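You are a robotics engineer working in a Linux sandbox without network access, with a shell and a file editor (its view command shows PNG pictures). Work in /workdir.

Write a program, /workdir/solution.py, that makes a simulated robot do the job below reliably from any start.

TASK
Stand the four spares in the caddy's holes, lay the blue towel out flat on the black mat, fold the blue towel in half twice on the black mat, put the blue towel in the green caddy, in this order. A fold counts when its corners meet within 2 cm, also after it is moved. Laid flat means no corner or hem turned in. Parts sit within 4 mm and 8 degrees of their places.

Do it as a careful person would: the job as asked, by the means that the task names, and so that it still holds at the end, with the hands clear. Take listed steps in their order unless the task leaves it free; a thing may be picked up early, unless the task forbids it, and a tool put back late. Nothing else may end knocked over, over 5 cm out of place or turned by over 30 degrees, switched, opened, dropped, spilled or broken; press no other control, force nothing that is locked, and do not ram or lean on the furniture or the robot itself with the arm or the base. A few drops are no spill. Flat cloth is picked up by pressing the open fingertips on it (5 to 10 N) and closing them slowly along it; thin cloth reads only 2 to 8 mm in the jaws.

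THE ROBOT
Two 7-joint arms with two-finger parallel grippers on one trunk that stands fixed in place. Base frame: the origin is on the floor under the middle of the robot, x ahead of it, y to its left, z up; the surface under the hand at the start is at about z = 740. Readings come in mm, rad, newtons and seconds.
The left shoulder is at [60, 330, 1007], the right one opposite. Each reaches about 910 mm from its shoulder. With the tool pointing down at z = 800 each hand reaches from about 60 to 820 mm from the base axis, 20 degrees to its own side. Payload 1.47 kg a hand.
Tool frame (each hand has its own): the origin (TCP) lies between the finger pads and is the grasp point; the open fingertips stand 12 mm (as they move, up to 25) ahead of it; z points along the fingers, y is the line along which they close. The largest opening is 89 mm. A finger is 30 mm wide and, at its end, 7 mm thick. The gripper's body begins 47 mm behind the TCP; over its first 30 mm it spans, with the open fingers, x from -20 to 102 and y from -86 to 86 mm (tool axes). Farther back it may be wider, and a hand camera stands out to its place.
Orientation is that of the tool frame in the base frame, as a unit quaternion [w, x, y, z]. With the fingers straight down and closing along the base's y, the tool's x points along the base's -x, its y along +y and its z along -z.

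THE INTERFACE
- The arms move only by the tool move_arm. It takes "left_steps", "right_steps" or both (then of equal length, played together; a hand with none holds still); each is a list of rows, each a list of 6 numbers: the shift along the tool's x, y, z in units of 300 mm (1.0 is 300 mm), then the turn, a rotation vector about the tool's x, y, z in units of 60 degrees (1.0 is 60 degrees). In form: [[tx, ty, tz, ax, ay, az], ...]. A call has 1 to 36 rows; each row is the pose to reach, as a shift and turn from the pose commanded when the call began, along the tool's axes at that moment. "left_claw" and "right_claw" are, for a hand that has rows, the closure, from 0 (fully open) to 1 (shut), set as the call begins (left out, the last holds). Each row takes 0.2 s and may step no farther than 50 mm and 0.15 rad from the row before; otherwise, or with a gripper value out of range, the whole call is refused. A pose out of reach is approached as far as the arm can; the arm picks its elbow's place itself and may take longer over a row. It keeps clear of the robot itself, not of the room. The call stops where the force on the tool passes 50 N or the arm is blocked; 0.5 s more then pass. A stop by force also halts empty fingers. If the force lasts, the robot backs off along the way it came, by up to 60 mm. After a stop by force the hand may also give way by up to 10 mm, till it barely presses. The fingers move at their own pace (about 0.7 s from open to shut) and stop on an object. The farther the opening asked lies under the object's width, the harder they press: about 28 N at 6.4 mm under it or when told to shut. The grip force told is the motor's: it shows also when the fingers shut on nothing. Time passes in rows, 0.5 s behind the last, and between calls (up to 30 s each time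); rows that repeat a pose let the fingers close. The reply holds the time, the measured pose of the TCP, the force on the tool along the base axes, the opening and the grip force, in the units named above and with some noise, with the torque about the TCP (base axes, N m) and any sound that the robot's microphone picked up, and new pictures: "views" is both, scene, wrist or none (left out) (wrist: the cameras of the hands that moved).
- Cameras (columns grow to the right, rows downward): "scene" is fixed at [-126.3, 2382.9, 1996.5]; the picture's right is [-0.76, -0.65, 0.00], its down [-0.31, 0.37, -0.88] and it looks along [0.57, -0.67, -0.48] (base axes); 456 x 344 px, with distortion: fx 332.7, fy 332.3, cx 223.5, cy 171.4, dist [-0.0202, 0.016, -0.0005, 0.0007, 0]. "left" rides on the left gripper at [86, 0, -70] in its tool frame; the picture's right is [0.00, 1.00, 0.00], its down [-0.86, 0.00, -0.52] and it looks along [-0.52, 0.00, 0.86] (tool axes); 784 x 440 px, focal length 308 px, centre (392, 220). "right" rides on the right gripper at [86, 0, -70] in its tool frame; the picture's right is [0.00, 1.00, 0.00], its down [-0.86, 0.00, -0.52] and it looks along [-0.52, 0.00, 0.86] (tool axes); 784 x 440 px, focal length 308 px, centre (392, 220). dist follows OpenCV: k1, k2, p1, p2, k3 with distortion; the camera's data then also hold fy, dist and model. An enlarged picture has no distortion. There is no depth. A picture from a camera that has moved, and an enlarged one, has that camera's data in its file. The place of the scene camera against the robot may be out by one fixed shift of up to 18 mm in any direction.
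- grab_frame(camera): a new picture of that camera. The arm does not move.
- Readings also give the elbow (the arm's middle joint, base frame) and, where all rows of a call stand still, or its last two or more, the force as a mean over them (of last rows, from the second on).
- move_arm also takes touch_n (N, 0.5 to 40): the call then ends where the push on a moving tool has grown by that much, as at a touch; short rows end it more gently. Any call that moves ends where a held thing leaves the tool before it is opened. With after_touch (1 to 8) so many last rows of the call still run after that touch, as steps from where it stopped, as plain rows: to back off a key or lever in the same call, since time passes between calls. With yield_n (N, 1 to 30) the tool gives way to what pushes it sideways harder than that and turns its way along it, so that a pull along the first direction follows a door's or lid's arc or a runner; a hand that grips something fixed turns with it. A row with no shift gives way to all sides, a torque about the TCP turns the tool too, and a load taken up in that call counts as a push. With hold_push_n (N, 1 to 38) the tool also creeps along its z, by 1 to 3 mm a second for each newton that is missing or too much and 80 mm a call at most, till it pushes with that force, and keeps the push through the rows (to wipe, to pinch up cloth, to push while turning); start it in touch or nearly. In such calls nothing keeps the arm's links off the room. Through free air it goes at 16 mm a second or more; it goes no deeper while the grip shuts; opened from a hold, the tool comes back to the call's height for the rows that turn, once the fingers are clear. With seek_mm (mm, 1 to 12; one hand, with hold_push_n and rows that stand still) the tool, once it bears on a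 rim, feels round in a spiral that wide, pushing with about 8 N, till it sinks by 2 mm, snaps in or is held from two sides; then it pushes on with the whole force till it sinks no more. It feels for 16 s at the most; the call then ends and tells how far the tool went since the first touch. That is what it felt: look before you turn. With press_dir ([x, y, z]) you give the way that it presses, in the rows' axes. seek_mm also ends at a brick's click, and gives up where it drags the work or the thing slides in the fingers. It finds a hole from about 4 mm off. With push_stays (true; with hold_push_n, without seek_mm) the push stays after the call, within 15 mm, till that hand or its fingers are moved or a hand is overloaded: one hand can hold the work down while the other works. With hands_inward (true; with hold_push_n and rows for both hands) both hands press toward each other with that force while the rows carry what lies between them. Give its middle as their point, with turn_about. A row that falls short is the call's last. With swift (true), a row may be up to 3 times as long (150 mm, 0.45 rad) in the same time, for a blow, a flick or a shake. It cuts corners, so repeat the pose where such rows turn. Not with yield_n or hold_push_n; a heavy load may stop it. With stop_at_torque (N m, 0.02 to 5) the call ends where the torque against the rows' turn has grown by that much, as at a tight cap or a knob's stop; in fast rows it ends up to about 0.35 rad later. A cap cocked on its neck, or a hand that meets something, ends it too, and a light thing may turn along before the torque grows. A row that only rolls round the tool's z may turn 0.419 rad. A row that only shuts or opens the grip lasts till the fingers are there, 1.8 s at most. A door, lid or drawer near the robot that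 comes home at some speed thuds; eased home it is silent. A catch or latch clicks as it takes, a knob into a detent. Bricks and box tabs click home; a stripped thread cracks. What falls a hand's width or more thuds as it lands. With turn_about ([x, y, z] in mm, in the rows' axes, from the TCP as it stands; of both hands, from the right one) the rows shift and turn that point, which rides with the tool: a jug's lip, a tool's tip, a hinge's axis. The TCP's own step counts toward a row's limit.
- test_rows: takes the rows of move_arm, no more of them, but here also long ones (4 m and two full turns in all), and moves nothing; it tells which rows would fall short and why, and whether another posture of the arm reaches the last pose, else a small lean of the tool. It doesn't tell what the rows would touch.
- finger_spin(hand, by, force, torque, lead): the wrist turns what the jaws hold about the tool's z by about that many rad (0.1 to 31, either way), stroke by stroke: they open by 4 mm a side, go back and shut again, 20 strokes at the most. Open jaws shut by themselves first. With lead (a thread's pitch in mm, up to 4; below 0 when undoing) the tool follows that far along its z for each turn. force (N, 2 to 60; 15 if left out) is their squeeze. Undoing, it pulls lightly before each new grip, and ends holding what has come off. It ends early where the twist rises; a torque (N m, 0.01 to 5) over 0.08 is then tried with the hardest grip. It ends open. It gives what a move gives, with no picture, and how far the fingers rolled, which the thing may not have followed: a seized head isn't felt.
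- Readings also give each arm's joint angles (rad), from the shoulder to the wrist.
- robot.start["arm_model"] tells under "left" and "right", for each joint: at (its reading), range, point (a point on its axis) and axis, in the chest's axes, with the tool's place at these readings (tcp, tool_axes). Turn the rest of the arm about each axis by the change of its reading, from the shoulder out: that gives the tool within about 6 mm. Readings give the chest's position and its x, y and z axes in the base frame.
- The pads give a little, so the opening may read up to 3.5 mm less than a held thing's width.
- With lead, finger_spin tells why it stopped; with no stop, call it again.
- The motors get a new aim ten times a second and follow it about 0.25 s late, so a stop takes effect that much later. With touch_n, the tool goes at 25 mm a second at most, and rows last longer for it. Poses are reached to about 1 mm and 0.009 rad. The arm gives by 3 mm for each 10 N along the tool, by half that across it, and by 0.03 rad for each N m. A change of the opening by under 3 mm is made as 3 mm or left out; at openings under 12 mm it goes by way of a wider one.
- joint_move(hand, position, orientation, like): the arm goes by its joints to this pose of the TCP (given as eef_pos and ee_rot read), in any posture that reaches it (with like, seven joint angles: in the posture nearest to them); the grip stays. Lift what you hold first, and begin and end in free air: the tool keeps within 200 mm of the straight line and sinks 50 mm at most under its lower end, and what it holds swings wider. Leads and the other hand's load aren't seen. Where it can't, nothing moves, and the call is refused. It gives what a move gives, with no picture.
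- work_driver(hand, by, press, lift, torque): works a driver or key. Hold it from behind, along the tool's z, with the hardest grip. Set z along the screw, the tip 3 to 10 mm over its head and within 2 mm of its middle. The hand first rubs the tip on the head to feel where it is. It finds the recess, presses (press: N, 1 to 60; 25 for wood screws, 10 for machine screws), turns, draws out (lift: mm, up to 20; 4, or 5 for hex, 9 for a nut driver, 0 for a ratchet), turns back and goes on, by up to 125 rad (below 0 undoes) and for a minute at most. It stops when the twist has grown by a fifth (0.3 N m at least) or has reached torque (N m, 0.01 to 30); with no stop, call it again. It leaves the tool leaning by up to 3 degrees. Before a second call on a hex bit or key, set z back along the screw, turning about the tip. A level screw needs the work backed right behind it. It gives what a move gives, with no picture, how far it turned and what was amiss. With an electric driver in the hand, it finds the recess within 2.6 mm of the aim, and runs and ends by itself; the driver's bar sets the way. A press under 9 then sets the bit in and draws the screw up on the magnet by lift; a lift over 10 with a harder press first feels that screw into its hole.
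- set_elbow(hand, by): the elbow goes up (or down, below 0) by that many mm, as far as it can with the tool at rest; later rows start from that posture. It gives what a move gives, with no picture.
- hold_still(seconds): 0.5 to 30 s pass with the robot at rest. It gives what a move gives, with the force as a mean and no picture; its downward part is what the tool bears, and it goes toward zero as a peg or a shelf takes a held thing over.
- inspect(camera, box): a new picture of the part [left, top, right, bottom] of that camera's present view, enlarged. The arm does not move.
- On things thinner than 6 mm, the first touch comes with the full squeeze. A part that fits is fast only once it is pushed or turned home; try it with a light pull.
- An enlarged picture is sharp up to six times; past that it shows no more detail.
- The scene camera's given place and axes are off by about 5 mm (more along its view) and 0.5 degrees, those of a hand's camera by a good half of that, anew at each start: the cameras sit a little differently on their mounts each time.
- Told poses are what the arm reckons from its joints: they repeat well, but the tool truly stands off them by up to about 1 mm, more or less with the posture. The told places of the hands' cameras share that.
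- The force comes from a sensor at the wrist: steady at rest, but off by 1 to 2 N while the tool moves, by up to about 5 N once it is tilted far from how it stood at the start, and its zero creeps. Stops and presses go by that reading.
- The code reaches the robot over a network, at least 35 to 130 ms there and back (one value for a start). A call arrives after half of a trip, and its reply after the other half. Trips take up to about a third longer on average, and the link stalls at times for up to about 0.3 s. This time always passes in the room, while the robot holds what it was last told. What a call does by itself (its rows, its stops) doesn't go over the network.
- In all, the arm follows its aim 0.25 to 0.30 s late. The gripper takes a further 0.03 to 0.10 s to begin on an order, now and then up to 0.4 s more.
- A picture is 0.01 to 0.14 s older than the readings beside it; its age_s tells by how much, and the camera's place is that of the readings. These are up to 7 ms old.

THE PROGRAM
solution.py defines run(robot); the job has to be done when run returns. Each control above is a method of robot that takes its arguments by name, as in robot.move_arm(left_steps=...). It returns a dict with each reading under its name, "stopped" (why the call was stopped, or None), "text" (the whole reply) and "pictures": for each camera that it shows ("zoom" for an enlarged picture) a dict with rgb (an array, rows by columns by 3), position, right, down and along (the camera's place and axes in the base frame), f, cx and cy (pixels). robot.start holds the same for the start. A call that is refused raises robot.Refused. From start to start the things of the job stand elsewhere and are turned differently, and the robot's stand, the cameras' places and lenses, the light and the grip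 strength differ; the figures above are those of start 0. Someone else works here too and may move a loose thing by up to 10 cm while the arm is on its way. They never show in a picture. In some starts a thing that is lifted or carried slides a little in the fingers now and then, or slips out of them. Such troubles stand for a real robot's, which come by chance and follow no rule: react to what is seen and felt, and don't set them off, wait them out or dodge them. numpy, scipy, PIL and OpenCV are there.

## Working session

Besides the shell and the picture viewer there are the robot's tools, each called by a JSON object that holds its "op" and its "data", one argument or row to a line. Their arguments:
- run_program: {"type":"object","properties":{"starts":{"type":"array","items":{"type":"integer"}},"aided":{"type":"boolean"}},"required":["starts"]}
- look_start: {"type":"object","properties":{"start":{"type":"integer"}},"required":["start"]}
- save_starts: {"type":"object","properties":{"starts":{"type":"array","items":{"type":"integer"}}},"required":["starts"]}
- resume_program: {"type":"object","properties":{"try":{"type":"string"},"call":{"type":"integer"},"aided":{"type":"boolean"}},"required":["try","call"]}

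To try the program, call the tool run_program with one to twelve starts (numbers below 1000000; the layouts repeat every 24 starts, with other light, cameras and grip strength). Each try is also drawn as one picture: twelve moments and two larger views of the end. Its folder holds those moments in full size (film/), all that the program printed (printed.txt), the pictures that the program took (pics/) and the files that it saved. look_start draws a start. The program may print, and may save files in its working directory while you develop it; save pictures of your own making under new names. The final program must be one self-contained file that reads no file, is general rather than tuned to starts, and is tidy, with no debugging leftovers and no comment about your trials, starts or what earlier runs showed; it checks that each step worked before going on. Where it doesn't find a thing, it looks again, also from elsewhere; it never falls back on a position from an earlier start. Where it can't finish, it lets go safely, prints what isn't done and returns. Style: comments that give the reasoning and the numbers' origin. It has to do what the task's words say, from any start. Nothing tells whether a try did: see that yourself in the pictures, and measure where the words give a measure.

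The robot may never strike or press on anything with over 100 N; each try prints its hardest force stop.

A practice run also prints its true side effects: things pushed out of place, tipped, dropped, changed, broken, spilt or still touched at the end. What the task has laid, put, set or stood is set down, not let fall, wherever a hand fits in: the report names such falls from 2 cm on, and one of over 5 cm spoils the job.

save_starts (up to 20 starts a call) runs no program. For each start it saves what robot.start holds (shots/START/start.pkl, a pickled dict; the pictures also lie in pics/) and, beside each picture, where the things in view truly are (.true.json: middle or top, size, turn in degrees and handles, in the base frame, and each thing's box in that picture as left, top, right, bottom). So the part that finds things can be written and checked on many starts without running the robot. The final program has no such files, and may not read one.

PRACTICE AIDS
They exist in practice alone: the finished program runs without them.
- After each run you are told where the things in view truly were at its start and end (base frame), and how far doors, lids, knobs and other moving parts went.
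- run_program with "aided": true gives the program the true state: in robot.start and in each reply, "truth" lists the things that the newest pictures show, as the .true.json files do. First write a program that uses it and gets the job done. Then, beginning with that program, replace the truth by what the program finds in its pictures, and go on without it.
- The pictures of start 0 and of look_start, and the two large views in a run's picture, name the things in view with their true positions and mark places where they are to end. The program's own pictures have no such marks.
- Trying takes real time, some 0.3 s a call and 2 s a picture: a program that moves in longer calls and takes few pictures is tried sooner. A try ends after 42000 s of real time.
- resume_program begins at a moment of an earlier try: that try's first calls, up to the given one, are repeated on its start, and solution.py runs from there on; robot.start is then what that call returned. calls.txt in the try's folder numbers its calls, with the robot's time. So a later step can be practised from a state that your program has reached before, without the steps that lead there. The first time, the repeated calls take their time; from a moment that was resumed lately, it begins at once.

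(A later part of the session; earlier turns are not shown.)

```bash
cd /workdir && cmp solution.py /tmp/sol_v141.py && wc -l solution.py src/*.py && cat src/d_4fold.py
```

```text
  2102 solution.py
    13 src/_entry.py
    12 src/_v.py
   461 src/a_base.py
   227 src/b_find.py
   375 src/c_spares.py
   240 src/d_1see.py
   265 src/d_2handle.py
   200 src/d_3spread.py
   401 src/d_4fold.py
   106 src/dbg.py
     0 src/none.py
     6 src/one.py
    19 src/x10.py
    41 src/x11.py
     8 src/x12.py
    32 src/x13.py
    11 src/x14.py
    35 src/x4.py
    30 src/x5.py
    33 src/x6.py
     5 src/x7.py
    14 src/x8.py
    44 src/x9.py
  4680 total


# ---------------------------------------------------------------------------------- folding

# The second fold needs a grip on both layers, and a pinch takes only the upper one. So the first
# fold is laid with its near side just over the table's edge, where it can be taken by its faces.
OVERHANG = 29
# No fold lands to better than 10 mm or so. The upper half is laid short, so that the corners of
# both halves show, and is then slid into place.
SHORT = 36
MEETING = 20                             # the task's limit for the gap between corners
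CURL = 10                                # a corner this much higher than it should lie is ironed
BLUNT = 10.5                             # a curled corner falls up to 9 mm short of its point, a dog-ear more
# On the way to the caddy the folded towel's upper half shifts by a few millimetres, to the left and
# rather back than ahead. So it is given half of that as a lead, ahead and to the right.
LEAD = (1, -2)


def look_closely(rig, point, layers):
    """The shape of the folded towel on the mat."""
    stand_by(rig, 'left')
    for offset in ELSEWHERE / 2:
        rig.posture('right', looking(at_height(point, MAT + 300) - [40, 0, 0] + offset))
        rig.grip('right', WIDE)
        shape = find_towel(rig.view('right'), around(point, 420), MAT + 2.5 * layers)
        if shape is not None:
            keep(shape.view, 'close'); towel(); note('box', Box.around(shape.outline)); gaps('fold%d' % (layers // 2))  #DBG
            return shape
    raise Setback('the towel is not to be seen')


def close_ups(rig, frame):
    """Two enlarged pictures of the frame's corner, slanting in from outside so that the layers' edges show."""
    views = []
    for beyond, row in ((85, 260), (24, 166)):        # from 170 mm up that is 27 and 8 degrees aslant
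        pose = looking(frame.point(z=MAT + 170) + beyond * toward(frame.heading + 45), tool(frame.heading + 45, 20))
        if not views:
            rig.posture('right', raised(pose, 10))
        rig.move({'right': pose}, WIDE, rest=2)
        views.append(rig.view('right', [232, row, 552, row + 180]))
        keep(views[-1], DBG.get('stage', '') + ' %d' % beyond); DBG['log'][-1][4]['frame'] = tuple(frame)  #DBG
    return views


def open_corner(box, layers):
    """The frame on the corner where the towel's own corners lie: ahead and to the left."""
    return Box(box.point(box.length / 2, box.width / 2, MAT + 2 * layers), box.heading, 0, 0)


def find_tips(rig, frame):
    tips = locate_tips(close_ups(rig, frame), frame); state('tips %s %s' % (DBG.get('stage'), np.round([tips.top] + tips.others, 1).tolist())); note('blunt', tips.blunt); return tips  #DBG
    return locate_tips(close_ups(rig, frame), frame)


def find_hems(rig, bench, half):
    """The y of the upper hem and of the towel's outline, where they go over the table's edge."""
    frame = open_corner(half, 2)
    frame = frame._replace(centre=frame.point(bench.edge + 35 - frame.centre[0], 0, CLOTH))
    rays = np.array([[frame.point(ahead, left, CLOTH) for left in np.arange(-65, 20, 0.5)]
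                     for ahead in np.arange(-32, 10, 0.7)])
    state('hems')  #DBG
    return np.mean([trace_layers(view, rays)[:2] for view in close_ups(rig, frame)], 0)[:, :20, 1].mean(1)


def fold_once(rig, bench, shape):
    """Pinches up the towel's short middle line, so that its halves hang side by side, and lays them down."""
    corners = sorted((corner.point for corner in shape.corners), key=lambda point: point[0])
    near, far = (np.mean(pair, 0) + [0, SHORT / 2, 0] for pair in (corners[:2], corners[2:]))
    way = unit(far - near)
    # One hand works behind the other; with these leans the arms' middles stay 150 mm apart.
    # A leaning finger touches with its near edge, so the two spots are not equally far in.
    leans = {'right': 15, 'left': 28}
    spots = {'right': far - 25 * way, 'left': near + 13 * way + [0, 2, 0]}
    pinch(rig, {hand: (spots[hand], tool(heading_of(way), leans[hand])) for hand in leans})
    xs = {hand: bench.edge - OVERHANG + 0.98 * (rig.position(hand) + [25, 0, 0] - near) @ way for hand in HANDS}
    hems = bench.mat.centre[1] + LENGTH / 4

    def routes(*stages):
        return {hand: [(np.array([xs[hand], hems - right, MAT + height]), turn([1, 0, 0], tilt) @ tool(0, leans[hand]))
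                       for right, height, tilt in stages] for hand in HANDS}

    rig.move(routes((hems - near[1], 110, 0), (-20, 208, 0), (-78, 232, 0)), rest=4)
    # The hems touch the mat at a height of 190 mm. The hands keep moving on from before that,
    # so that both hems trail and neither is rolled under.
    rig.move(routes((-68, 211, 0), (-5, 168, 0)), step=10)
    towel('trailing')  #DBG
    rig.move(routes((85, 90, 8), (LENGTH / 2, 38, 15)), step=20)
    check_cloth(rig, HANDS)
    release(rig, HANDS)
    return Box.around(look_closely(rig, np.array([bench.edge + 100, hems - LENGTH / 4]), 2).outline)


def slide_corner(rig, frame, layers, tip, shift):
    """Slides the top layer by its corner. It springs back by a millimetre for each layer of the pile."""
    shift = at_height(shift, 0)
    if np.linalg.norm(shift) > 32:
        raise Setback('the layers lie too far askew')
    slide(rig, frame._replace(centre=tip).point(-22, -16), shift + layers * unit(shift))


def match_hems(rig, bench, half):
    """Slides the upper half on to the lower; returns their far corner, and the y of their hems at the table's edge."""
    DBG['stage'] = 'far'  #DBG
    frame = open_corner(half, 2)
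    for again in (True, False):
        top, others, blunt = find_tips(rig, frame)
        if not others:
            raise Setback('the corner of the lower half does not show')
        bottom = max(others, key=lambda tip: tip @ toward(frame.heading + 65))
        curled = [tip for tip in (bottom, top) if tip[2] > CLOTH + CURL or tip is top and blunt > BLUNT]
        if not (again and curled):
            break
        for tip in curled:
            iron(rig, tip, frame.heading + 45)
    if blunt > BLUNT:
        raise Setback('a corner has turned under')
    # In the second fold the upper half is on the inside, where the way is 6 mm shorter; its two ends share that.
    goal = bottom + 3 * toward(frame.heading)
    # Cloth can only be pulled: so toward the robot at its near end, and away from it at its far end.
    back = min(goal[0] - top[0], -1)
    for _ in range(3):
        DBG['stage'] = 'near'  #DBG
        upper, outline = find_hems(rig, bench, half)
        DBG['stage'] = 'far'  #DBG
        if outline - upper < 7 and not back:
            check_gap(distance(top[:2], goal[:2]), 11)
            return (top + bottom) / 2, (upper + outline) / 2
        # The far end follows by up to 0.9 as much, and must not overshoot.
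        left = min(outline - upper - 1, max(bottom[1] - top[1], 0) + 12)
        slide(rig, np.array([bench.edge + 45, upper - 16, 0]), np.array([back, left, 0]))
        back = 0
        for again in (True, True, False):
            top = find_tips(rig, frame).top
            if not again or distance(top[:2], goal[:2]) < 5:
                break
            slide_corner(rig, frame, 2, top, goal - top)
    raise Setback('the halves would not match')


def gap_of(tips, *hidden):
    """The greatest distance between two corners. A blunt one is less surely placed, and counts for more."""
    pairs = combinations([tips.top, *tips.others, *hidden], 2)
    return max(distance(*pair) for pair in pairs) + 2 * max(tips.blunt - 7, 0)


def check_gap(gap, limit):
    if gap > limit:
        raise Setback(f'the corners lie {gap:.0f} mm apart')


def square_up(rig, pile, lowest):
    """Irons the top corner and slides the upper half to its lead over the lowest corner; returns the corners' gap."""
    frame, irons = open_corner(pile, 4), 1
    goal, second = frame._replace(centre=lowest).point(*LEAD), at_height(lowest, CLOTH + 3)
    for again in (True, True, True, False):
        top, others, blunt = tips = find_tips(rig, frame)
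        # A corner that shows ahead of the lowest is the third layer's, which slides with the top one.
        upper = np.mean([top] + [tip for tip in others if (tip - lowest) @ toward(frame.heading) > 4][:1], 0)
        if again and irons and (top[2] > CLOTH + 3 + CURL or blunt > BLUNT):
            irons -= 1
            iron(rig, top, frame.heading + 45)
        elif again and distance(upper[:2], goal[:2]) > 6:
            slide_corner(rig, frame, 4, top, goal - upper)
            second = second + 0.4 * at_height(goal - upper, 0)      # the second layer may come along unseen
        else:
            break
    gaps('%s(%d)' % (DBG.get('stage'), gap_of(tips, at_height(lowest, CLOTH), second)))  #DBG
    return gap_of(tips, at_height(lowest, CLOTH), second)


def tidy_up(rig, pile):
    """Slides the upper half up again if the move has drawn it back; returns the corners' gap.

    On the caddy's smooth floor the second layer comes along by half and covers the lowest. So the
    slide is kept short, and as it may hide a corner it is not trusted to gain more than 7 mm.
    """
    frame = open_corner(pile, 4)
    top, others, _ = tips = find_tips(rig, frame)
    lowest = at_height(max([top, *others], key=lambda tip: tip @ toward(frame.heading)), CLOTH + 1)
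    gap = gap_of(tips, lowest)
    gaps('%s(%d)' % (DBG.get('stage'), gap))  #DBG
    if gap < 15.5 or distance(top[:2], lowest[:2]) < 8:
        return gap
    slide_corner(rig, frame, 4, top, 0.55 * (lowest - top))
    return max(gap_of(find_tips(rig, frame), lowest), gap - 7)


def by_faces(hand, tip, pitch, opening=0.):
    """The pose with the lower fingertip at `tip`, the fingers pointing ahead and `pitch` below level.

    The cameras are outward. The wrist gets straight at a pitch of 57 degrees; with cos 57 = 0.55 of
    the arm's bearing as its slant, the hand is then in the arm's plane and the forearm need not turn over.
    """
    slant = 0.55 * bearing(hand, (540, tip[1]))
    axes = turn([0, 1, 0], pitch) @ turn(UP, slant) @ tool(0, 90, -90 * SIDE[hand])
    return np.array(tip, float) - axes @ [0, -SIDE[hand] * opening / 2, finger_length(opening)], axes


def bending_up(hand, y):
    """Two poses between which the wrist goes from bent down to bent up within the arm's plane."""
    return [outstretched(hand, (x, y, MAT + height), lean, -90 * SIDE[hand])
            for x, height, lean in ((500, 230, 15), (460, 130, 55))]


LEVEL = 29                               # any nearer to level, the forearm meets the trunk


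def take_near_side(rig, edge, grips):
    """Scoops up the side that droops over the table's edge and grips it at {hand: point}."""
    def routes(hands, *stages):
        return {hand: [by_faces(hand, [edge - back if back else grips[hand][0], *grips[hand][1:]] + up * UP, LEVEL, opening)
                       for back, up, opening in stages] for hand in hands}

    for hand in ('right', 'left'):
        rig.posture(hand, bending_up(hand, grips[hand][1])[0])
    rig.move({hand: bending_up(hand, grips[hand][1]) + route for hand, route in routes(HANDS, (50, 40, 75)).items()}, 75)
    # A crumpled corner reads 10 mm. That does no harm on the right, where it is only the end of the first fold.
    hands, most = HANDS, {'left': 6, 'right': 12}
    for gap in (7, 10, 5):
        rig.move(routes(hands, (50, -42, 75)), 75)
        # Drawing back as it rises, a finger straightens the cloth rather than rucking it.
        rig.move(routes(hands, (gap, -42, 75), (gap, -28, 75), (None, 0, 75)), step=5, touch_n=4)
        note('scooped', gap, rig.stopped)  #DBG
        if not rig.stopped:
            for opening in (50, 25, 0):
                rig.move(routes(hands, (None, 0, opening)), opening, rest=2)
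            note('held', [rig.opening(hand) for hand in HANDS], why(rig), rig.reply['right_elbow']); towel()  #DBG
            hands = [hand for hand in hands if not EMPTY < rig.opening(hand) < most[hand]]
            if not hands:
                return
            rig.move(routes(hands, (None, 0, 25)), 25, rest=2)
        rig.move(routes(hands, (55, -10, 25)), step=15)
    raise Setback('the side at the edge could not be gripped')


# The way of the fingertips in the second fold: the part of the way across, the height and the hands'
# pitch. The arc is flattened to 90 mm from 107, to leave the other half in peace.
TURN_OVER = ((0.04, 22, 35), (0.17, 53, 45), (0.34, 77, 58), (0.52, 86, 70), (0.7, 78, 80), (0.88, 52, 88), (1, 16, 94))


def fold_again(rig, bench, half, corner, hem):
    """Turns the near half over on to the far half by its two corners."""
    inside = {'left': 14, 'right': LENGTH / 2 - 18}
    fars = {hand: Box(corner, half.heading, 0, 0).point(0, -inside[hand], TABLE + 2) for hand in HANDS}
    # The jaws take 12 mm of the side. Let go from 18 mm up, that falls forward by about 24 mm.
    grips = {hand: np.array([fars[hand][0] - WIDTH + 12, hem - inside[hand], TABLE + 2]) for hand in HANDS}
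    if max(grip[0] for grip in grips.values()) > bench.edge:
        raise Setback('too little of the towel is over the edge')
    grips = {hand: np.minimum(grip, [bench.edge - 4, np.inf, np.inf]) for hand, grip in grips.items()}
    starts = {hand: grip + [3, 0, 0] for hand, grip in grips.items()}
    ends = {hand: far - [24, 0, 0] for hand, far in fars.items()}
    note('ends', ends, starts, half)  #DBG
    try:
        take_near_side(rig, bench.edge, grips)
        rig.move({hand: [by_faces(hand, starts[hand] + part * (ends[hand] - starts[hand]) + up * UP, pitch)
                         for part, up, pitch in TURN_OVER] for hand in HANDS}, step=15, rest=1)
        towel('landed')  #DBG
        check_cloth(rig, HANDS)
    except Setback:
        rig.grip(HANDS, 14)
        rig.move({hand: [(rig.position(hand) - 25 * rig.axes(hand)[:, 2], None), *bending_up(hand, starts[hand][1])[::-1]]
                  for hand in HANDS})
        rig.grip(HANDS, WIDE)
        raise
    # Going on ahead, the near fingers stroke the hems down.
    rig.grip(HANDS, 20)
    rig.move({hand: [by_faces(hand, ends[hand] + [ahead, 0, up], pitch) for ahead, up, pitch in ((16, 26, 88), (20, 100, 70))]
              for hand in HANDS}, step=15)
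    shape = look_closely(rig, half.point(WIDTH / 4), 4)
    note('shadows', shape.shadows() * 1000)  #DBG
    if shape.shadows() > 0.09:                        # wrinkles give up to 0.07, a loose flap 0.1 or more
        raise Setback('a layer was left behind')
    return Box.around(shape.outline)


def carry(rig, pile, floor):
    """Takes the folded towel by its closed side and lays it in the caddy, the open side first."""
    # Four layers read 4 mm or more. Where the inner fold lies farther in, a bite gets only the outer two,
    # and the inner ones slip by 10 mm on the way. That has to do, as a deep bite draws the top layer back.
    for bite, least in ((12, 3.2), (15, EMPTY), (18, EMPTY)):
        shape = look_closely(rig, pile.centre, 4)
        pile = Box.around(shape.outline)
        side = pile.point(-pile.length / 2)
        side = side - shape.depth(side) * toward(pile.heading)
        scrape(rig, side, toward(pile.heading), bite)
        state('scraped %d %.1f' % (bite, rig.opening('right'))); DBG.setdefault('op', []).append(rig.opening('right'))  #DBG
        if rig.opening('right') > least:
            break
        rig.move({'right': (at_height(rig.position('right'), MAT + 32) - 8 * toward(pile.heading), None)})
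        release(rig, ['right'])
    else:
        raise Setback('the folded towel could not be gripped')

    def route(*stages):
        return {'right': [raised(touching(floor.point(ahead, left), tool(floor.heading) @ turn([-1, 0, 0], tilt), 0), height)
                          for ahead, left, height, tilt in stages]}

    # Hanging free, the layers would spread. So the open side trails all the way: round a bend on the mat,
    # in which the corners are on the outside, and then over the caddy's rim.
    pivot = at_height(rig.position('right'), MAT + finger_length(0) + 20) + 45 * toward(pile.heading - 90)
    rig.move({'right': [(pivot + 45 * toward(pile.heading + 90 + angle), tool(pile.heading - 90 + angle))
                        for angle in range(0, 91, 15)]}, step=12)
    state('turned')  #DBG
    rim = floor.width / 2
    rig.move(route((-15, rim + 85, 21, 0), (-10, rim + 50, 43, 0), (-5, rim - 15, 43, 0)), step=10)
    state('on rim')  #DBG
    # At the end the hand tilts, to keep its body off the wall behind the caddy.
    rig.move(route((0, rim - 50, 29, 5), (5, 31 - rim, 10, 14)), step=10)
    state('laid')  #DBG
    check_cloth(rig, ['right'])
    release(rig, ['right'], 26)


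def look_into(rig, floor):
    """The towel's shape in the caddy, or None."""
    rig.posture('right', looking(floor.point(-40, 0, MAT + 300)))
    rig.grip('right', WIDE)
    keep(rig.view('right'), 'in'); towel(); gaps('in')  #DBG
    return find_towel(rig.view('right'), floor._replace(width=floor.width + 60), CADDY_FLOOR + 10)


def fetch_back(rig, floor):
    """Takes the towel out of the caddy again, if there is enough of it to pinch; returns where it was let go."""
    shape = look_into(rig, floor)
    spots = [floor.point(ahead, left) for ahead in range(-40, 41, 10) for left in range(-30, 61, 10)]
    if shape is None or max(map(shape.depth, spots)) < PINCH / 2:
        return None
    pinch(rig, {'right': (max(spots, key=shape.depth), tool(floor.heading + 90))})
    # Rising any higher over the caddy, the forearm would meet the wall.
    rig.move({'right': [(at_height(rig.position('right'), MAT + 170), None),
                        outstretched('right', floor.point(-40, floor.width / 2 + 70, MAT + 320), 20)]})
    return lay_in_row(rig, 'right')


def stow(rig, pile, floor):
    """Lays the folded towel in the caddy; returns the rectangle round it."""
    carry(rig, pile, floor)
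    shape = look_into(rig, floor)
    if shape is None or not floor.holds(shape.outline, 2).all():
        raise Setback('the towel is not wholly in the caddy')
    return Box.around(shape.outline, floor.heading + 90)


def fold_twice(rig, bench, shape):
    """Returns the rectangle round the folded towel, and its corners' gap."""
    half = fold_once(rig, bench, shape)
    corner, hem = match_hems(rig, bench, half)
    half = Box.around(look_closely(rig, half.centre, 2).outline)
    pile = fold_again(rig, bench, half, corner, hem)
    DBG['stage'] = 'pile'  #DBG
    return pile, square_up(rig, pile, corner)


def do_towel(rig, bench, done):
    """Spreads, folds and stows the towel. A fold cannot be undone neatly, so after a bad one it starts afresh."""
    held, floor = None, None
    while rig.time_used() < 1:
        del done[1:]
        try:
            if floor:
                held, floor = fetch_back(rig, floor) or held, None
            shape = spread(rig, bench, held)
            done.append(STEPS[1])
            DBG.pop('order', 0); state('flat')  #DBG
            # A gap is measured to about 3.5 mm. Less of that is kept in hand as the time runs out.
            limit = MEETING - 3.5 + 2.5 * rig.time_used()
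            pile, gap = fold_twice(rig, bench, shape)
            check_gap(gap, limit)
            done.append(STEPS[2])
            floor = compartment_of(search(rig, find_caddy, 'the caddy'))
            note('floor', floor); DBG['stage'] = 'caddy'  #DBG
            gap = tidy_up(rig, stow(rig, pile, floor))
            gaps('end(%d)' % gap)  #DBG
            check_gap(gap, limit)
            done.append(STEPS[3])
            print(f'The towel lies in the caddy with its corners within {gap:.0f} mm.')
            return
        except Setback as setback:
            held = recover(rig, bench, setback) or [bench.mat.point(bench.mat.length / 2)]
    raise Setback('the time is up')


# ---------------------------------------------------------------------------------- the job

STEPS = ('standing the spares in the caddy', 'laying the towel flat', 'folding the towel twice',
         'putting the towel in the caddy')


def run(robot):
    rig, done = Rig(robot), []
    try:
        bench = set_up(rig)
        missing = stand_spares(rig, bench.mat)
        if missing:                                   # the towel would be spread over them
            raise Setback(f'the {" and the ".join(missing)} could not be seated')
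        done.append(STEPS[0])
        do_towel(rig, bench, done)
        print('The job is done.')
    except Setback as setback:                        # each step has already freed the hands
        print(f'Giving up: {setback}. Not done: {", ".join(STEPS[len(done):])}.')
    finally: say(DBG.get('areas'), DBG.get('gaps')); dbg_end()  #DBG
```

```bash
cd /workdir && cat src/d_2handle.py
```

```text
# ---------------------------------------------------------------------------------- handling cloth

EMPTY = 0.9                              # shut jaws read up to 0.4 mm; with one layer in them, 1.5 or more
PINCH = 42                               # jaws this wide raise a ridge; narrower ones slide over the cloth


def touching(point, axes, opening):
    """The pose in which the fingertips' lowest edge is on the mat at the point."""
    edge = [-15 * np.sign(axes[2, 0]) * (abs(axes[2, 0]) > 0.05), 0, finger_length(opening)]
    return at_height(point, MAT) - axes @ edge, axes


def reach_down(rig, hand, spot, heading):
    """The steepest orientation that reaches the spot with the jaws closing across a heading, or None.

    Both fingertips have to touch, so the tool can lean only along that heading; backward by
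    little, as that brings the camera down. Far out, or where the wrist would have to wind round
    the other way, the heading gives way toward the arm's.
    """
    toward_arm = bearing(hand, spot) - heading
    for give, lean in ((0, 0), (0, 15), (0, -15), (25, 0), (0, 28), (25, 28), (50, 28), (75, 28)):
        axes = tool(heading + np.clip(toward_arm, -give, give), lean)
        if abs(toward_arm) - give < 158 and rig.reaches(hand, raised(touching(spot, axes, PINCH), 10)):
            return axes


def check_cloth(rig, hands):
    for hand in hands:
        if rig.opening(hand) < EMPTY:
            raise Setback(f'the {hand} hand has no cloth in it')


def pinch(rig, spots):
    """Presses the open fingertips on the cloth at {hand: (point, axes)}, closes them along it and lifts the ridge.

    The hands are so stiff that one layer more under a finger takes the other off the cloth, so
    they are first tilted till both fingers bear.
    """
    def load(hand):
        return np.array([rig.reply[hand + '_ft_force'], rig.reply[hand + '_ft_torque']])

    def press(opening, tilts):
        rig.play({hand: [(rig.position(hand), rig.axes(hand) @ turn([1, 0, 0], tilt))] * 2 for hand, tilt in tilts.items()},
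                 opening, hold_push_n=8)

    poses = {hand: touching(*spot, PINCH) for hand, spot in spots.items()}
    for hand in sorted(poses, reverse=True):          # the right hand first, as it has been looking from the middle
        point, axes = raised(poses[hand], 110)        # and drawn back, to keep the elbow bent
        rig.posture(hand, (point - 35 * toward(bearing(hand, point)), axes))
    rig.move({hand: raised(pose, 35) for hand, pose in poses.items()}, PINCH, rest=2)
    free = {hand: load(hand) for hand in poses}
    rig.move({hand: raised(pose, 4) for hand, pose in poses.items()}, step=5, touch_n=6)
    tilts = dict.fromkeys(poses, 0.)
    for _ in range(6):
        press(PINCH, tilts)
        for hand, tilt in tilts.items():
            push, torque = (load(hand) - free[hand]) @ rig.axes(hand)
            # Where the push acts: -1 and 1 are the two fingertips. A tilt of 1.5 degrees makes up for one layer.
            where = (1000 * torque[0] + finger_length(PINCH) * push[1]) / max(-push[2], 2) / (PINCH / 2 + 3.5)
            tilt = -tilt / 2 if tilt * where < 0 else np.sign(where) * (abs(tilt) or 1.5)
            tilts[hand] = tilt * (abs(where) > 0.6)
            DBG.setdefault('lv', []).append('%s%.1f' % (hand[0], where))  #DBG
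        if not any(tilts.values()):
            break
    note('level', PINCH, *DBG.pop('lv'), *[rig.axes(h)[2, 1] * 57.3 for h in poses], *[rig.position(h) for h in poses])  #DBG
    press(0, dict.fromkeys(poses, 0.))
    rig.rise(list(spots), 15)
    note('pinch', [rig.opening(hand) for hand in spots]); towel('pinched')  #DBG
    check_cloth(rig, spots)
    # Far out, an arm can rise only by drawing back.
    rig.move({hand: (rig.position(hand) + [-25, 0, 25], None) for hand in spots})


def scrape(rig, edge, inward, bite):
    """Takes up all layers at a folded edge with the right hand.

    One finger pins them, `bite` from the edge, while the other runs along the mat and turns the edge
    up. The tilts keep that one 1.2 mm lower: if it bore on the mat, the lower layers would slip from under the pin.
    """
    def tilted(tilt):
        return turn(np.cross(inward, UP), tilt) @ tool(heading_of(inward) - 90)

    def to_pin(axes, opening):
        return axes @ [0, -opening / 2, finger_length(opening)]

    openings = np.linspace(bite + 10, 0, 5)
    pose = at_height(edge + bite * inward, CLOTH) - to_pin(tilted(3), openings[0]), tilted(3)
    rig.posture('right', raised(pose, 110))
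    rig.move({'right': raised(pose, 32)}, openings[0], rest=2)
    rig.move({'right': pose}, step=5, touch_n=4)
    rig.play({'right': [rig.pose('right')] * 2}, hold_push_n=10)
    for opening, narrower, tilt in zip(openings, openings[1:], (4, 6, 9, 12)):
        pin = rig.position('right') + to_pin(rig.axes('right'), opening)
        rig.play({'right': [(pin - to_pin(tilted(tilt), narrower), tilted(tilt))] * 2}, hold_push_n=10)
        rig.play({'right': [rig.pose('right')] * 2}, narrower, hold_push_n=10)
    rig.play({'right': [raised(rig.pose('right'), 15)]})


def pushing_down(rig, hand, force):
    """The options for a move that keeps up a push straight down."""
    return dict(hold_push_n=force, press_dir=(rig.axes(hand).T @ -UP).tolist())


def drag(rig, spots, goals):
    """Slides the towel over the table under the fingertips, which unlike a pinch leaves no crease."""
    axes = tool(0, 15)
    poses = {hand: touching(spot, axes, PINCH) for hand, spot in spots.items()}
    rig.move({hand: [raised(pose, 110), raised(pose, 20)] for hand, pose in poses.items()}, PINCH)
    rig.move({hand: raised(pose, 3) for hand, pose in poses.items()}, step=5, touch_n=4)
    push = pushing_down(rig, 'right', 4)
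    rig.play({hand: [rig.pose(hand)] * 2 for hand in spots}, **push)
    rig.move({hand: (rig.position(hand) + at_height(goals[hand] - spots[hand], 0), None) for hand in spots}, step=12, **push)
    rig.rise(list(spots), 70)


def press_on(rig, spot, force, heading=0.):
    """Brings the right hand's shut fingertips down on the cloth."""
    pose = touching(spot, tool(heading, 12 * (distance(spot[:2], SHOULDER['right']) > 650)), 0)
    rig.move({'right': [raised(pose, 80), raised(pose, 38)]}, 0)
    rig.move({'right': raised(pose, 2)}, step=5, touch_n=force)


def iron(rig, tip, heading):
    """Strokes a curled corner outward, just clear of the flat cloth, and presses it down."""
    press_on(rig, tip - 36 * toward(heading), 3, heading)
    start = rig.position('right') + 4 * UP
    rig.move({'right': [(start, None), (start + 32 * toward(heading), None)]}, step=4, touch_n=8)
    rig.play({'right': [rig.pose('right')] * 6}, **pushing_down(rig, 'right', 10))
    rig.rise('right', 70)
    state('ironed')  #DBG


def slide(rig, spot, shift):
    """Shifts the top layer alone: cloth slips on cloth more easily than on the fingers or the mat."""
    press_on(rig, spot, 3)
    push = pushing_down(rig, 'right', 3)
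    rig.play({'right': [rig.pose('right')] * 2}, **push)
    state('pressed %s' % shift[:2])  #DBG
    rig.move({'right': (rig.position('right') + at_height(shift, 0), None)}, step=4, **push)
    rig.rise('right', 70)
    state('slid')  #DBG


def turn_out(rig, hand, tip, outward, lift):
    """Flips a small dog-ear over from behind and presses it flat; `tip` is the middle of its crease.

    The fingers feel for the cloth, get under the ear's point just clear of it, and follow it up by `lift`.
    """
    axes = tool(wrap(heading_of(outward) + 90, 180), 15)
    pose = touching(tip - 38 * outward - 7 * axes[:, 0], axes, 0)
    rig.posture(hand, raised(pose, 110))
    rig.move({hand: raised(pose, 15)}, 0, rest=2)
    rig.move({hand: raised(pose, -1)}, step=3, touch_n=2)
    start = rig.position(hand) + 1.5 * UP
    rig.move({hand: [(start + out * outward + up * UP, None) for out, up in ((0, 0), (24, 0), (34, lift), (43, 0))]},
             step=4, touch_n=8)
    note('turn out', start[2] - MAT, rig.stopped); towel('stroked')  #DBG
    rig.play({hand: [rig.pose(hand)] * 4}, **pushing_down(rig, hand, 8))
    rig.rise(hand, 70)


def shake(rig, hands, times=2):
    """Jerks the cloth up and down by 100 mm, which shakes out folds that friction would keep."""
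    rig.play({hand: [raised(rig.pose(hand), by) for by in (-100, -100, 0, 0) * times + (0, 0)] for hand in hands},
             swift=True)
    check_cloth(rig, hands)


def abreast(rig, base, span, *stages):
    """Routes for two hands side by side through (ahead of the base, height over the mat, lean) stages.

    The jaws close across the line between the hands; each camera stays on the side that it is on.
    """
    line = rig.position('left') - rig.position('right')
    return {hand: [(base.point(ahead, SIDE[hand] * span / 2, MAT + height),
                    tool(base.heading, lean, -90 * np.sign(rig.axes(hand)[:, 0] @ line))) for ahead, height, lean in stages]
            for hand in HANDS}


def front_of(bench, left=0.):
    """A base for two hands on the table's edge, before the middle of the mat."""
    return around((bench.edge, bench.mat.centre[1] + left), 0)


def stretch(rig, most):
    """Draws the hands apart till the cloth pulls with 3 N; returns the span that leaves it just slack."""
    line = at_height(rig.position('left') - rig.position('right'), 0)
    more = (most * unit(line) - line) / 2
    rig.move({hand: (rig.position(hand) + SIDE[hand] * more, None) for hand in HANDS}, step=5, touch_n=3)
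    check_cloth(rig, HANDS)
    note('span', distance(*map(rig.position, HANDS)), [rig.opening(hand) for hand in HANDS])  #DBG
    return distance(*map(rig.position, HANDS)) - 10


def release(rig, hands, opening=32):
    """Lets go and draws off; returns where."""
    points = [rig.position(hand) for hand in hands]
    rig.grip(hands, opening)
    rig.rise(hands, 70)
    return points


def stand_by(rig, hand):
    rig.posture(hand, outstretched(hand, (440, 310 * SIDE[hand], 1100), 25))


def look_at_towel(rig, mat):
    """The towel's shape, from where the open fingers hide nothing on the table."""
    area = mat._replace(centre=mat.point(0, 90), length=mat.length + 160, width=mat.width + 270)
    stand_by(rig, 'left')
    for offset in ELSEWHERE:
        rig.posture('right', looking(np.array([570, -60, MAT + 430]) + offset))
        rig.grip('right', WIDE)
        shape = find_towel(rig.view('right'), area)
        if shape is not None:
            keep(shape.view, 'towel', [c.point for c in shape.corners]); towel()  #DBG
            return shape
    raise Setback('the towel is not to be seen')


def lay_in_row(rig, hand):
    """Shakes out what one hand holds and draws it down across the mat; returns where it let go."""
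    def over(x, outward, height, lean):
        return outstretched(hand, (x, outward * SIDE[hand] - 40, MAT + height), lean)

    rig.move({hand: [over(590, max(SIDE[hand] * (rig.position(hand)[1] + 40), -110), 330, 25), over(610, -110, 360, 30)]})
    shake(rig, [hand])
    rig.move({hand: [over(620, 110, 80, 10), over(620, 170, 45, 0)]})
    return release(rig, [hand])


def put_down(rig, bench):
    """Frees the hands after a setback. Cloth that hangs from them is laid on the mat first.

    Shut jaws count as holding whatever they read, as a thread's breadth of hem is enough to drag
    the towel off the table. Returns where they let it go, or None if none was hanging.
    """
    low = [hand for hand in HANDS if rig.position(hand)[2] < MAT + 110]
    aloft = [hand for hand in HANDS if rig.opening(hand) < 20 and hand not in low]
    if low:
        rig.move({hand: (at_height(rig.position(hand), MAT + 35), None) for hand in low}, step=5, touch_n=3)
        release(rig, low)
    if len(aloft) == 2:
        span = min(distance(*map(rig.position, HANDS)), 300)
        rig.move(abreast(rig, front_of(bench, 45), span, (110, 370, 10), (110, 230, 10), (230, 45, 10)))
        return release(rig, HANDS)
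    if aloft:
        stand_by(rig, OTHER[aloft[0]])
        return lay_in_row(rig, aloft[0])


def recover(rig, bench, setback):
    """Reports a setback and puts the towel down, over again if that meets with one too."""
    print(f'Trying again: {setback}.')
    note('SETBACK', setback)  #DBG
    for _ in range(3):
        try:
            return put_down(rig, bench)
        except Setback as another:
            print(f'Trying again: {another}.')
            note('SETBACK2', another)  #DBG
            if max(map(rig.opening, HANDS)) < 20:     # one hand alone is freer to move
                rig.grip(min(HANDS, key=rig.opening), WIDE)
```

```bash
cd /workdir && cat src/d_3spread.py; cat dev/u5.py; ls; ls -d */141* 2>/dev/null
```

```text
# ---------------------------------------------------------------------------------- spreading

def within_reach(spot):
    """Both fingertips are on the table, and the hand is clear of the caddy and of the rack at the left."""
    return spot[0] > 502 and -262 < spot[1] < 215


def trail(rig, shape, held, margin):
    """Takes a heap up by its rim, far from where it was last held, and lays it down in a row."""
    spots = np.stack(np.meshgrid(np.arange(500., 900, 6), np.arange(-300., 300, 6)), -1).reshape(-1, 2)
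    spots = [spot for spot in spots if within_reach(spot) and shape.depth(spot) > 20 + margin]
    away = np.mean(held, 0)[:2] if held else np.array([900., 300.])       # at first, away from the rack
    for spot in sorted(spots, key=lambda spot: -distance(spot, away)):
        hand = 'left' if spot[1] > -40 else 'right'
        axes = reach_down(rig, hand, spot, bearing(hand, spot))
        if axes is not None:
            stand_by(rig, OTHER[hand])
            pinch(rig, {hand: (spot, axes)})
            return lay_in_row(rig, hand)
    raise Setback('the towel is out of reach')


def grips_at(rig, spots):
    """{hand: (spot, axes)} with the jaws closing across the line between two spots, if both hands get there.

    The ridge that they raise then runs from hand to hand, and the cloth hangs from it in one plane.
    """
    left, right = sorted(spots, key=lambda spot: -spot[1])
    # The wrists need 150 mm, and one hand cannot work behind the other.
    if left[1] - right[1] < max(0.5 * distance(left, right), 125):
        return None
    grips = {}
    for hand, spot in zip(HANDS, (left, right)):
        outward = heading_of(SIDE[hand] * (left - right))
        axes = reach_down(rig, hand, spot, outward)
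        if axes is None and distance(left, right) > 300:       # there is room for a camera between the hands
            axes = reach_down(rig, hand, spot, wrap(outward + 180))
        if axes is None or not within_reach(spot):
            return None
        grips[hand] = spot, axes
    return grips if rig.room_between({hand: touching(*grip, PINCH) for hand, grip in grips.items()}) > 150 else None


def spot_near(shape, end, other, inward, margin, extra):
    """Where to pinch near one end of a line: on the line, or just inside it if it is a hem."""
    way = unit(other - end)
    across = np.cross(UP, way) if inward is None else inward
    offsets = np.arange(-40 if inward is None else -8, 61, 2)
    for along in range(17 + margin + extra, 100, 3):  # at 17 mm the finger is on the cloth with its whole width
        point = end + along * way
        on = [offset for offset in offsets if shape.depth(point + offset * across) > 0]
        if len(on) > 18:
            # The outer finger goes 5 mm inside a hem.
            first = on[0] if inward is None or on[0] > offsets[0] else 0
            spot = point + across * min(first + PINCH / 2 + 5 + margin if inward is not None else 10, (first + on[-1]) / 2)
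            if within_reach(spot):
                return spot
    return end + 40 * way


def best_grips(rig, shape, held, margin, by_hem):
    """Where the two hands should take the towel next, and the hem that this is, if it is one.

    What hung lowest at the last lay is a true corner and lies open; where it was held it may be
    bunched. Held by a hem that starts at such a corner, all the rest of the towel hangs free.
    """
    def freshness(corner):
        return min(150, *(distance(corner.tip[:2], point[:2]) for point in held))

    hems = [shape.hem_from(corner, way) for corner in shape.corners if corner.square and freshness(corner) > 90
            for way in (1, -1)]
    # Held by a short hem, the towel would only come to lie lengthwise, with its long hems out of reach.
    hems = [hem for hem in hems if by_hem and not (hem.whole and distance(hem.start, hem.end) < WIDTH + 12)]
    DBG['hems'] = hems  #DBG
    pairs = sorted((pair for pair in combinations(shape.corners, 2) if max(map(freshness, pair)) > 90),
                   key=lambda pair: -distance(pair[0].tip, pair[1].tip) - sum(map(freshness, pair)) / 2)
    for line in sorted(hems, key=lambda hem: -hem.merit) + [Hem(a.tip, b.tip, None, False, 0) for a, b in pairs]:
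        extra = 38 * line.short                       # a pinch at the very end would clamp the turned-in side
        note('line', None if line.inward is None else line.whole, distance(line.start, line.end), extra)  #DBG
        grips = grips_at(rig, [spot_near(shape, *ends, line.inward, margin, extra)
                               for ends in ((line.start, line.end), (line.end, line.start))])
        if grips:
            return grips, line
    return None, None


def hang(rig, bench, grips):
    """Lifts the towel by two spots, shakes it and pulls it taut; returns the span of the hands."""
    pinch(rig, grips)
    rig.move(abreast(rig, front_of(bench, 65), distance(*map(rig.position, HANDS)) - 20, (110, 370, 10)))
    span = stretch(rig, DIAGONAL)
    rig.move(abreast(rig, front_of(bench, 65), span - 15, (110, 370, 10)))
    shake(rig, HANDS)
    if DBG.get('scene'): scene('hung')  #DBG
    return stretch(rig, DIAGONAL)


def draw_on(rig, bench, span, whole):
    """Draws the hanging towel on over the table's edge, which strokes its lower corners open."""
    note('draw on')  #DBG
    # A long hem is held with a span of 320 mm. Any more has to stay off the caddy, any less within reach.
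    base = front_of(bench, abs(span - 320) / 2)
    # From a whole hem the full width hangs down; from any other line, less.
    end = WIDTH + 15 if whole else WIDTH - 15
    rig.move(abreast(rig, base, span, (-60, 370, 0), (-60, 90, 0)), rest=2)
    rig.move(abreast(rig, base, span, (end - 90, 60, 8), (end, 34, 17 if whole else 10)), step=25)
    check_cloth(rig, HANDS)
    return release(rig, HANDS)


def far_corners(shape):
    """{hand: point} for the points of the outline that lie farthest ahead and to that hand's side."""
    corners = {hand: shape.outline[(shape.outline @ [1, SIDE[hand], 0]).argmax()] for hand in HANDS}
    if corners['left'][1] - corners['right'][1] < LENGTH - 110:
        raise Setback('the far hem is not spread out')
    return corners


def lay_flat(rig, bench, span):
    """Lays the towel down from its far hem toward the robot.

    The pinch has folded the held hem, so that is let go just past the table's edge, where it
    drops open. Then the towel is slid back on to the mat.
    """
    note('lay flat')  #DBG
    base = front_of(bench)
    rig.move(abreast(rig, base, span, (323, 290, 35), (323, 250, 35)), rest=2)
    rig.move(abreast(rig, base, span, (128, 80, 5), (-25, 55, 0), (-25, 26, 0)), step=25)
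    check_cloth(rig, HANDS)
    release(rig, HANDS)
    mat = bench.mat
    corners = far_corners(look_at_towel(rig, mat))
    spots = {hand: corner - [14, 36 * SIDE[hand], 0] for hand, corner in corners.items()}
    apart = distance(*spots.values())
    goals = {hand: mat.point(WIDTH + 5 - mat.length / 2, SIDE[hand] * apart / 2, CLOTH) for hand in HANDS}
    drag(rig, spots, goals)
    return list(goals.values())


def lies_open(shape, mat):
    """Whether the towel is open, on the mat and crosswise.

    Flat, its outline holds 1.05 times its nominal area; a hem turned in by 15 mm takes 0.05 off that.
    """
    tips = [corner.tip for corner in shape.corners]
    return shape.area > 1 and len(tips) == 4 and mat.holds(tips, 5).all() and Box.around(tips).width > LENGTH - 20


def smooth_corners(rig, mat, shape):
    """Turns out the open towel's dog-ears, which laying it out again would not; returns its shape."""
    tries = Counter()
    while lies_open(shape, mat):
        ears = {heading_of(np.sign(corner.tip - shape.middle)): corner
                for corner in shape.corners if not corner.sharp and corner.gap < 20}
        heading = next((heading for heading in ears if tries[heading] < 2), None)
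        if heading is None:
            break
        hand, outward = 'left' if heading > 0 else 'right', toward(heading)
        stand_by(rig, OTHER[hand])
        # A tight ear is 7 mm high and a loose one 13: the second stroke is for that.
        turn_out(rig, hand, ears[heading].point - ears[heading].gap * outward, outward, 8 * tries[heading])
        tries[heading] += 1
        shape = look_at_towel(rig, mat)
        note('ears', [(int(c.angle), int(c.gap)) for c in shape.corners])  #DBG
    return shape


def spread(rig, bench, held):
    """Lays the towel out again and again, each time by better spots, till it is flat; returns its shape."""
    misses, lays, shorts, opens, laid = 0, 0, 0, 0, False
    while rig.time_used() < 1:
        try:
            shape = look_at_towel(rig, bench.mat)
            note('area', shape.area * 100, TRUTH.get('blue towel', {}).get('lies_open', 0) * 100, [(int(c.angle), int(c.gap)) for c in shape.corners], 'real', time.time() - DBG['t0'])  #DBG
            DBG.setdefault('areas', []).append(int(shape.area * 100))  #DBG
            shape = smooth_corners(rig, bench.mat, shape)
            if lies_open(shape, bench.mat):
                opens += 1                            # what five lays have not sharpened is a curl that has set
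                if all(corner.square if opens > 5 else corner.sharp for corner in shape.corners):
                    return shape
            # Cloth keeps its creases, so the same fault may come back each time. Then the towel is
            # hung by a diagonal instead of a hem, or else bunched up anew; less readily if it is nearly open.
            margin, afresh = 4 * (misses % 4), not held or misses > 3 or lays > (16 if shape.area > 0.8 else 11)
            grips, line = (None, None) if afresh else best_grips(rig, shape, held, margin, shorts < 3)
            if grips is None:
                held, lays, shorts, laid = trail(rig, shape, held, margin), 0, 0, False
            else:
                lays, shorts = lays + 1, shorts + 1 if line.short else 0
                show_grips(shape, grips)  #DBG
                span = hang(rig, bench, grips)
                # If laying it flat has just failed, it is turned over, to be taken by its other hem.
                whole = line.whole and span > LENGTH - 50
                laid = whole and not laid
                held = lay_flat(rig, bench, span) if laid else draw_on(rig, bench, span, whole)
            misses = 0
        except Setback as setback:
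            held, misses = recover(rig, bench, setback) or held, misses + 1
    raise Setback('the towel would not lie flat')
from u0 import *
L=[]; mat=Box(np.array([690,-85,MAT]),0,370,390); AREA=mat._replace(centre=mat.point(0, 90), length=mat.length + 160, width=mat.width + 270)
for spec in sys.argv[1].split(','):
    r,k,lo,hi=spec.split(':'); d,a,s=list(folds(r))[int(k)]
    for i in range(int(lo),min(int(hi),s.count('T'))):
        v=load(a[i]); sh=find_towel(v,AREA); c=Crop(v,(660,-60),250,190,gain=1.6)
        for q in sh.corners: c.mark(q.tip,(0,255,0) if q.sharp else (0,255,255) if q.square else (0,0,255),2)
        L.append(c.label('%s.%d %d%% +%dc%s'%(d[-2:],i,sh.area*100,a[i][0]-a[i-1][0] if i else 0,' O' if lies_open(sh,mat) else '')))
tiles(L,10)
__pycache__
dev
pics
runs
shots
solution.py
src
src_bak1
src_bak2
src_bak3
src_bak4
src_bak5
src_bak6
src_bak7
start0
tab.py
runs/141_start1012
runs/141_start1013
runs/141_start1014
runs/141_start1015
runs/141_start1016
runs/141_start1017
runs/141_start1018
runs/141_start1019
runs/141_start1020
runs/141_start1021
runs/141_start1022
runs/141_start1023
```

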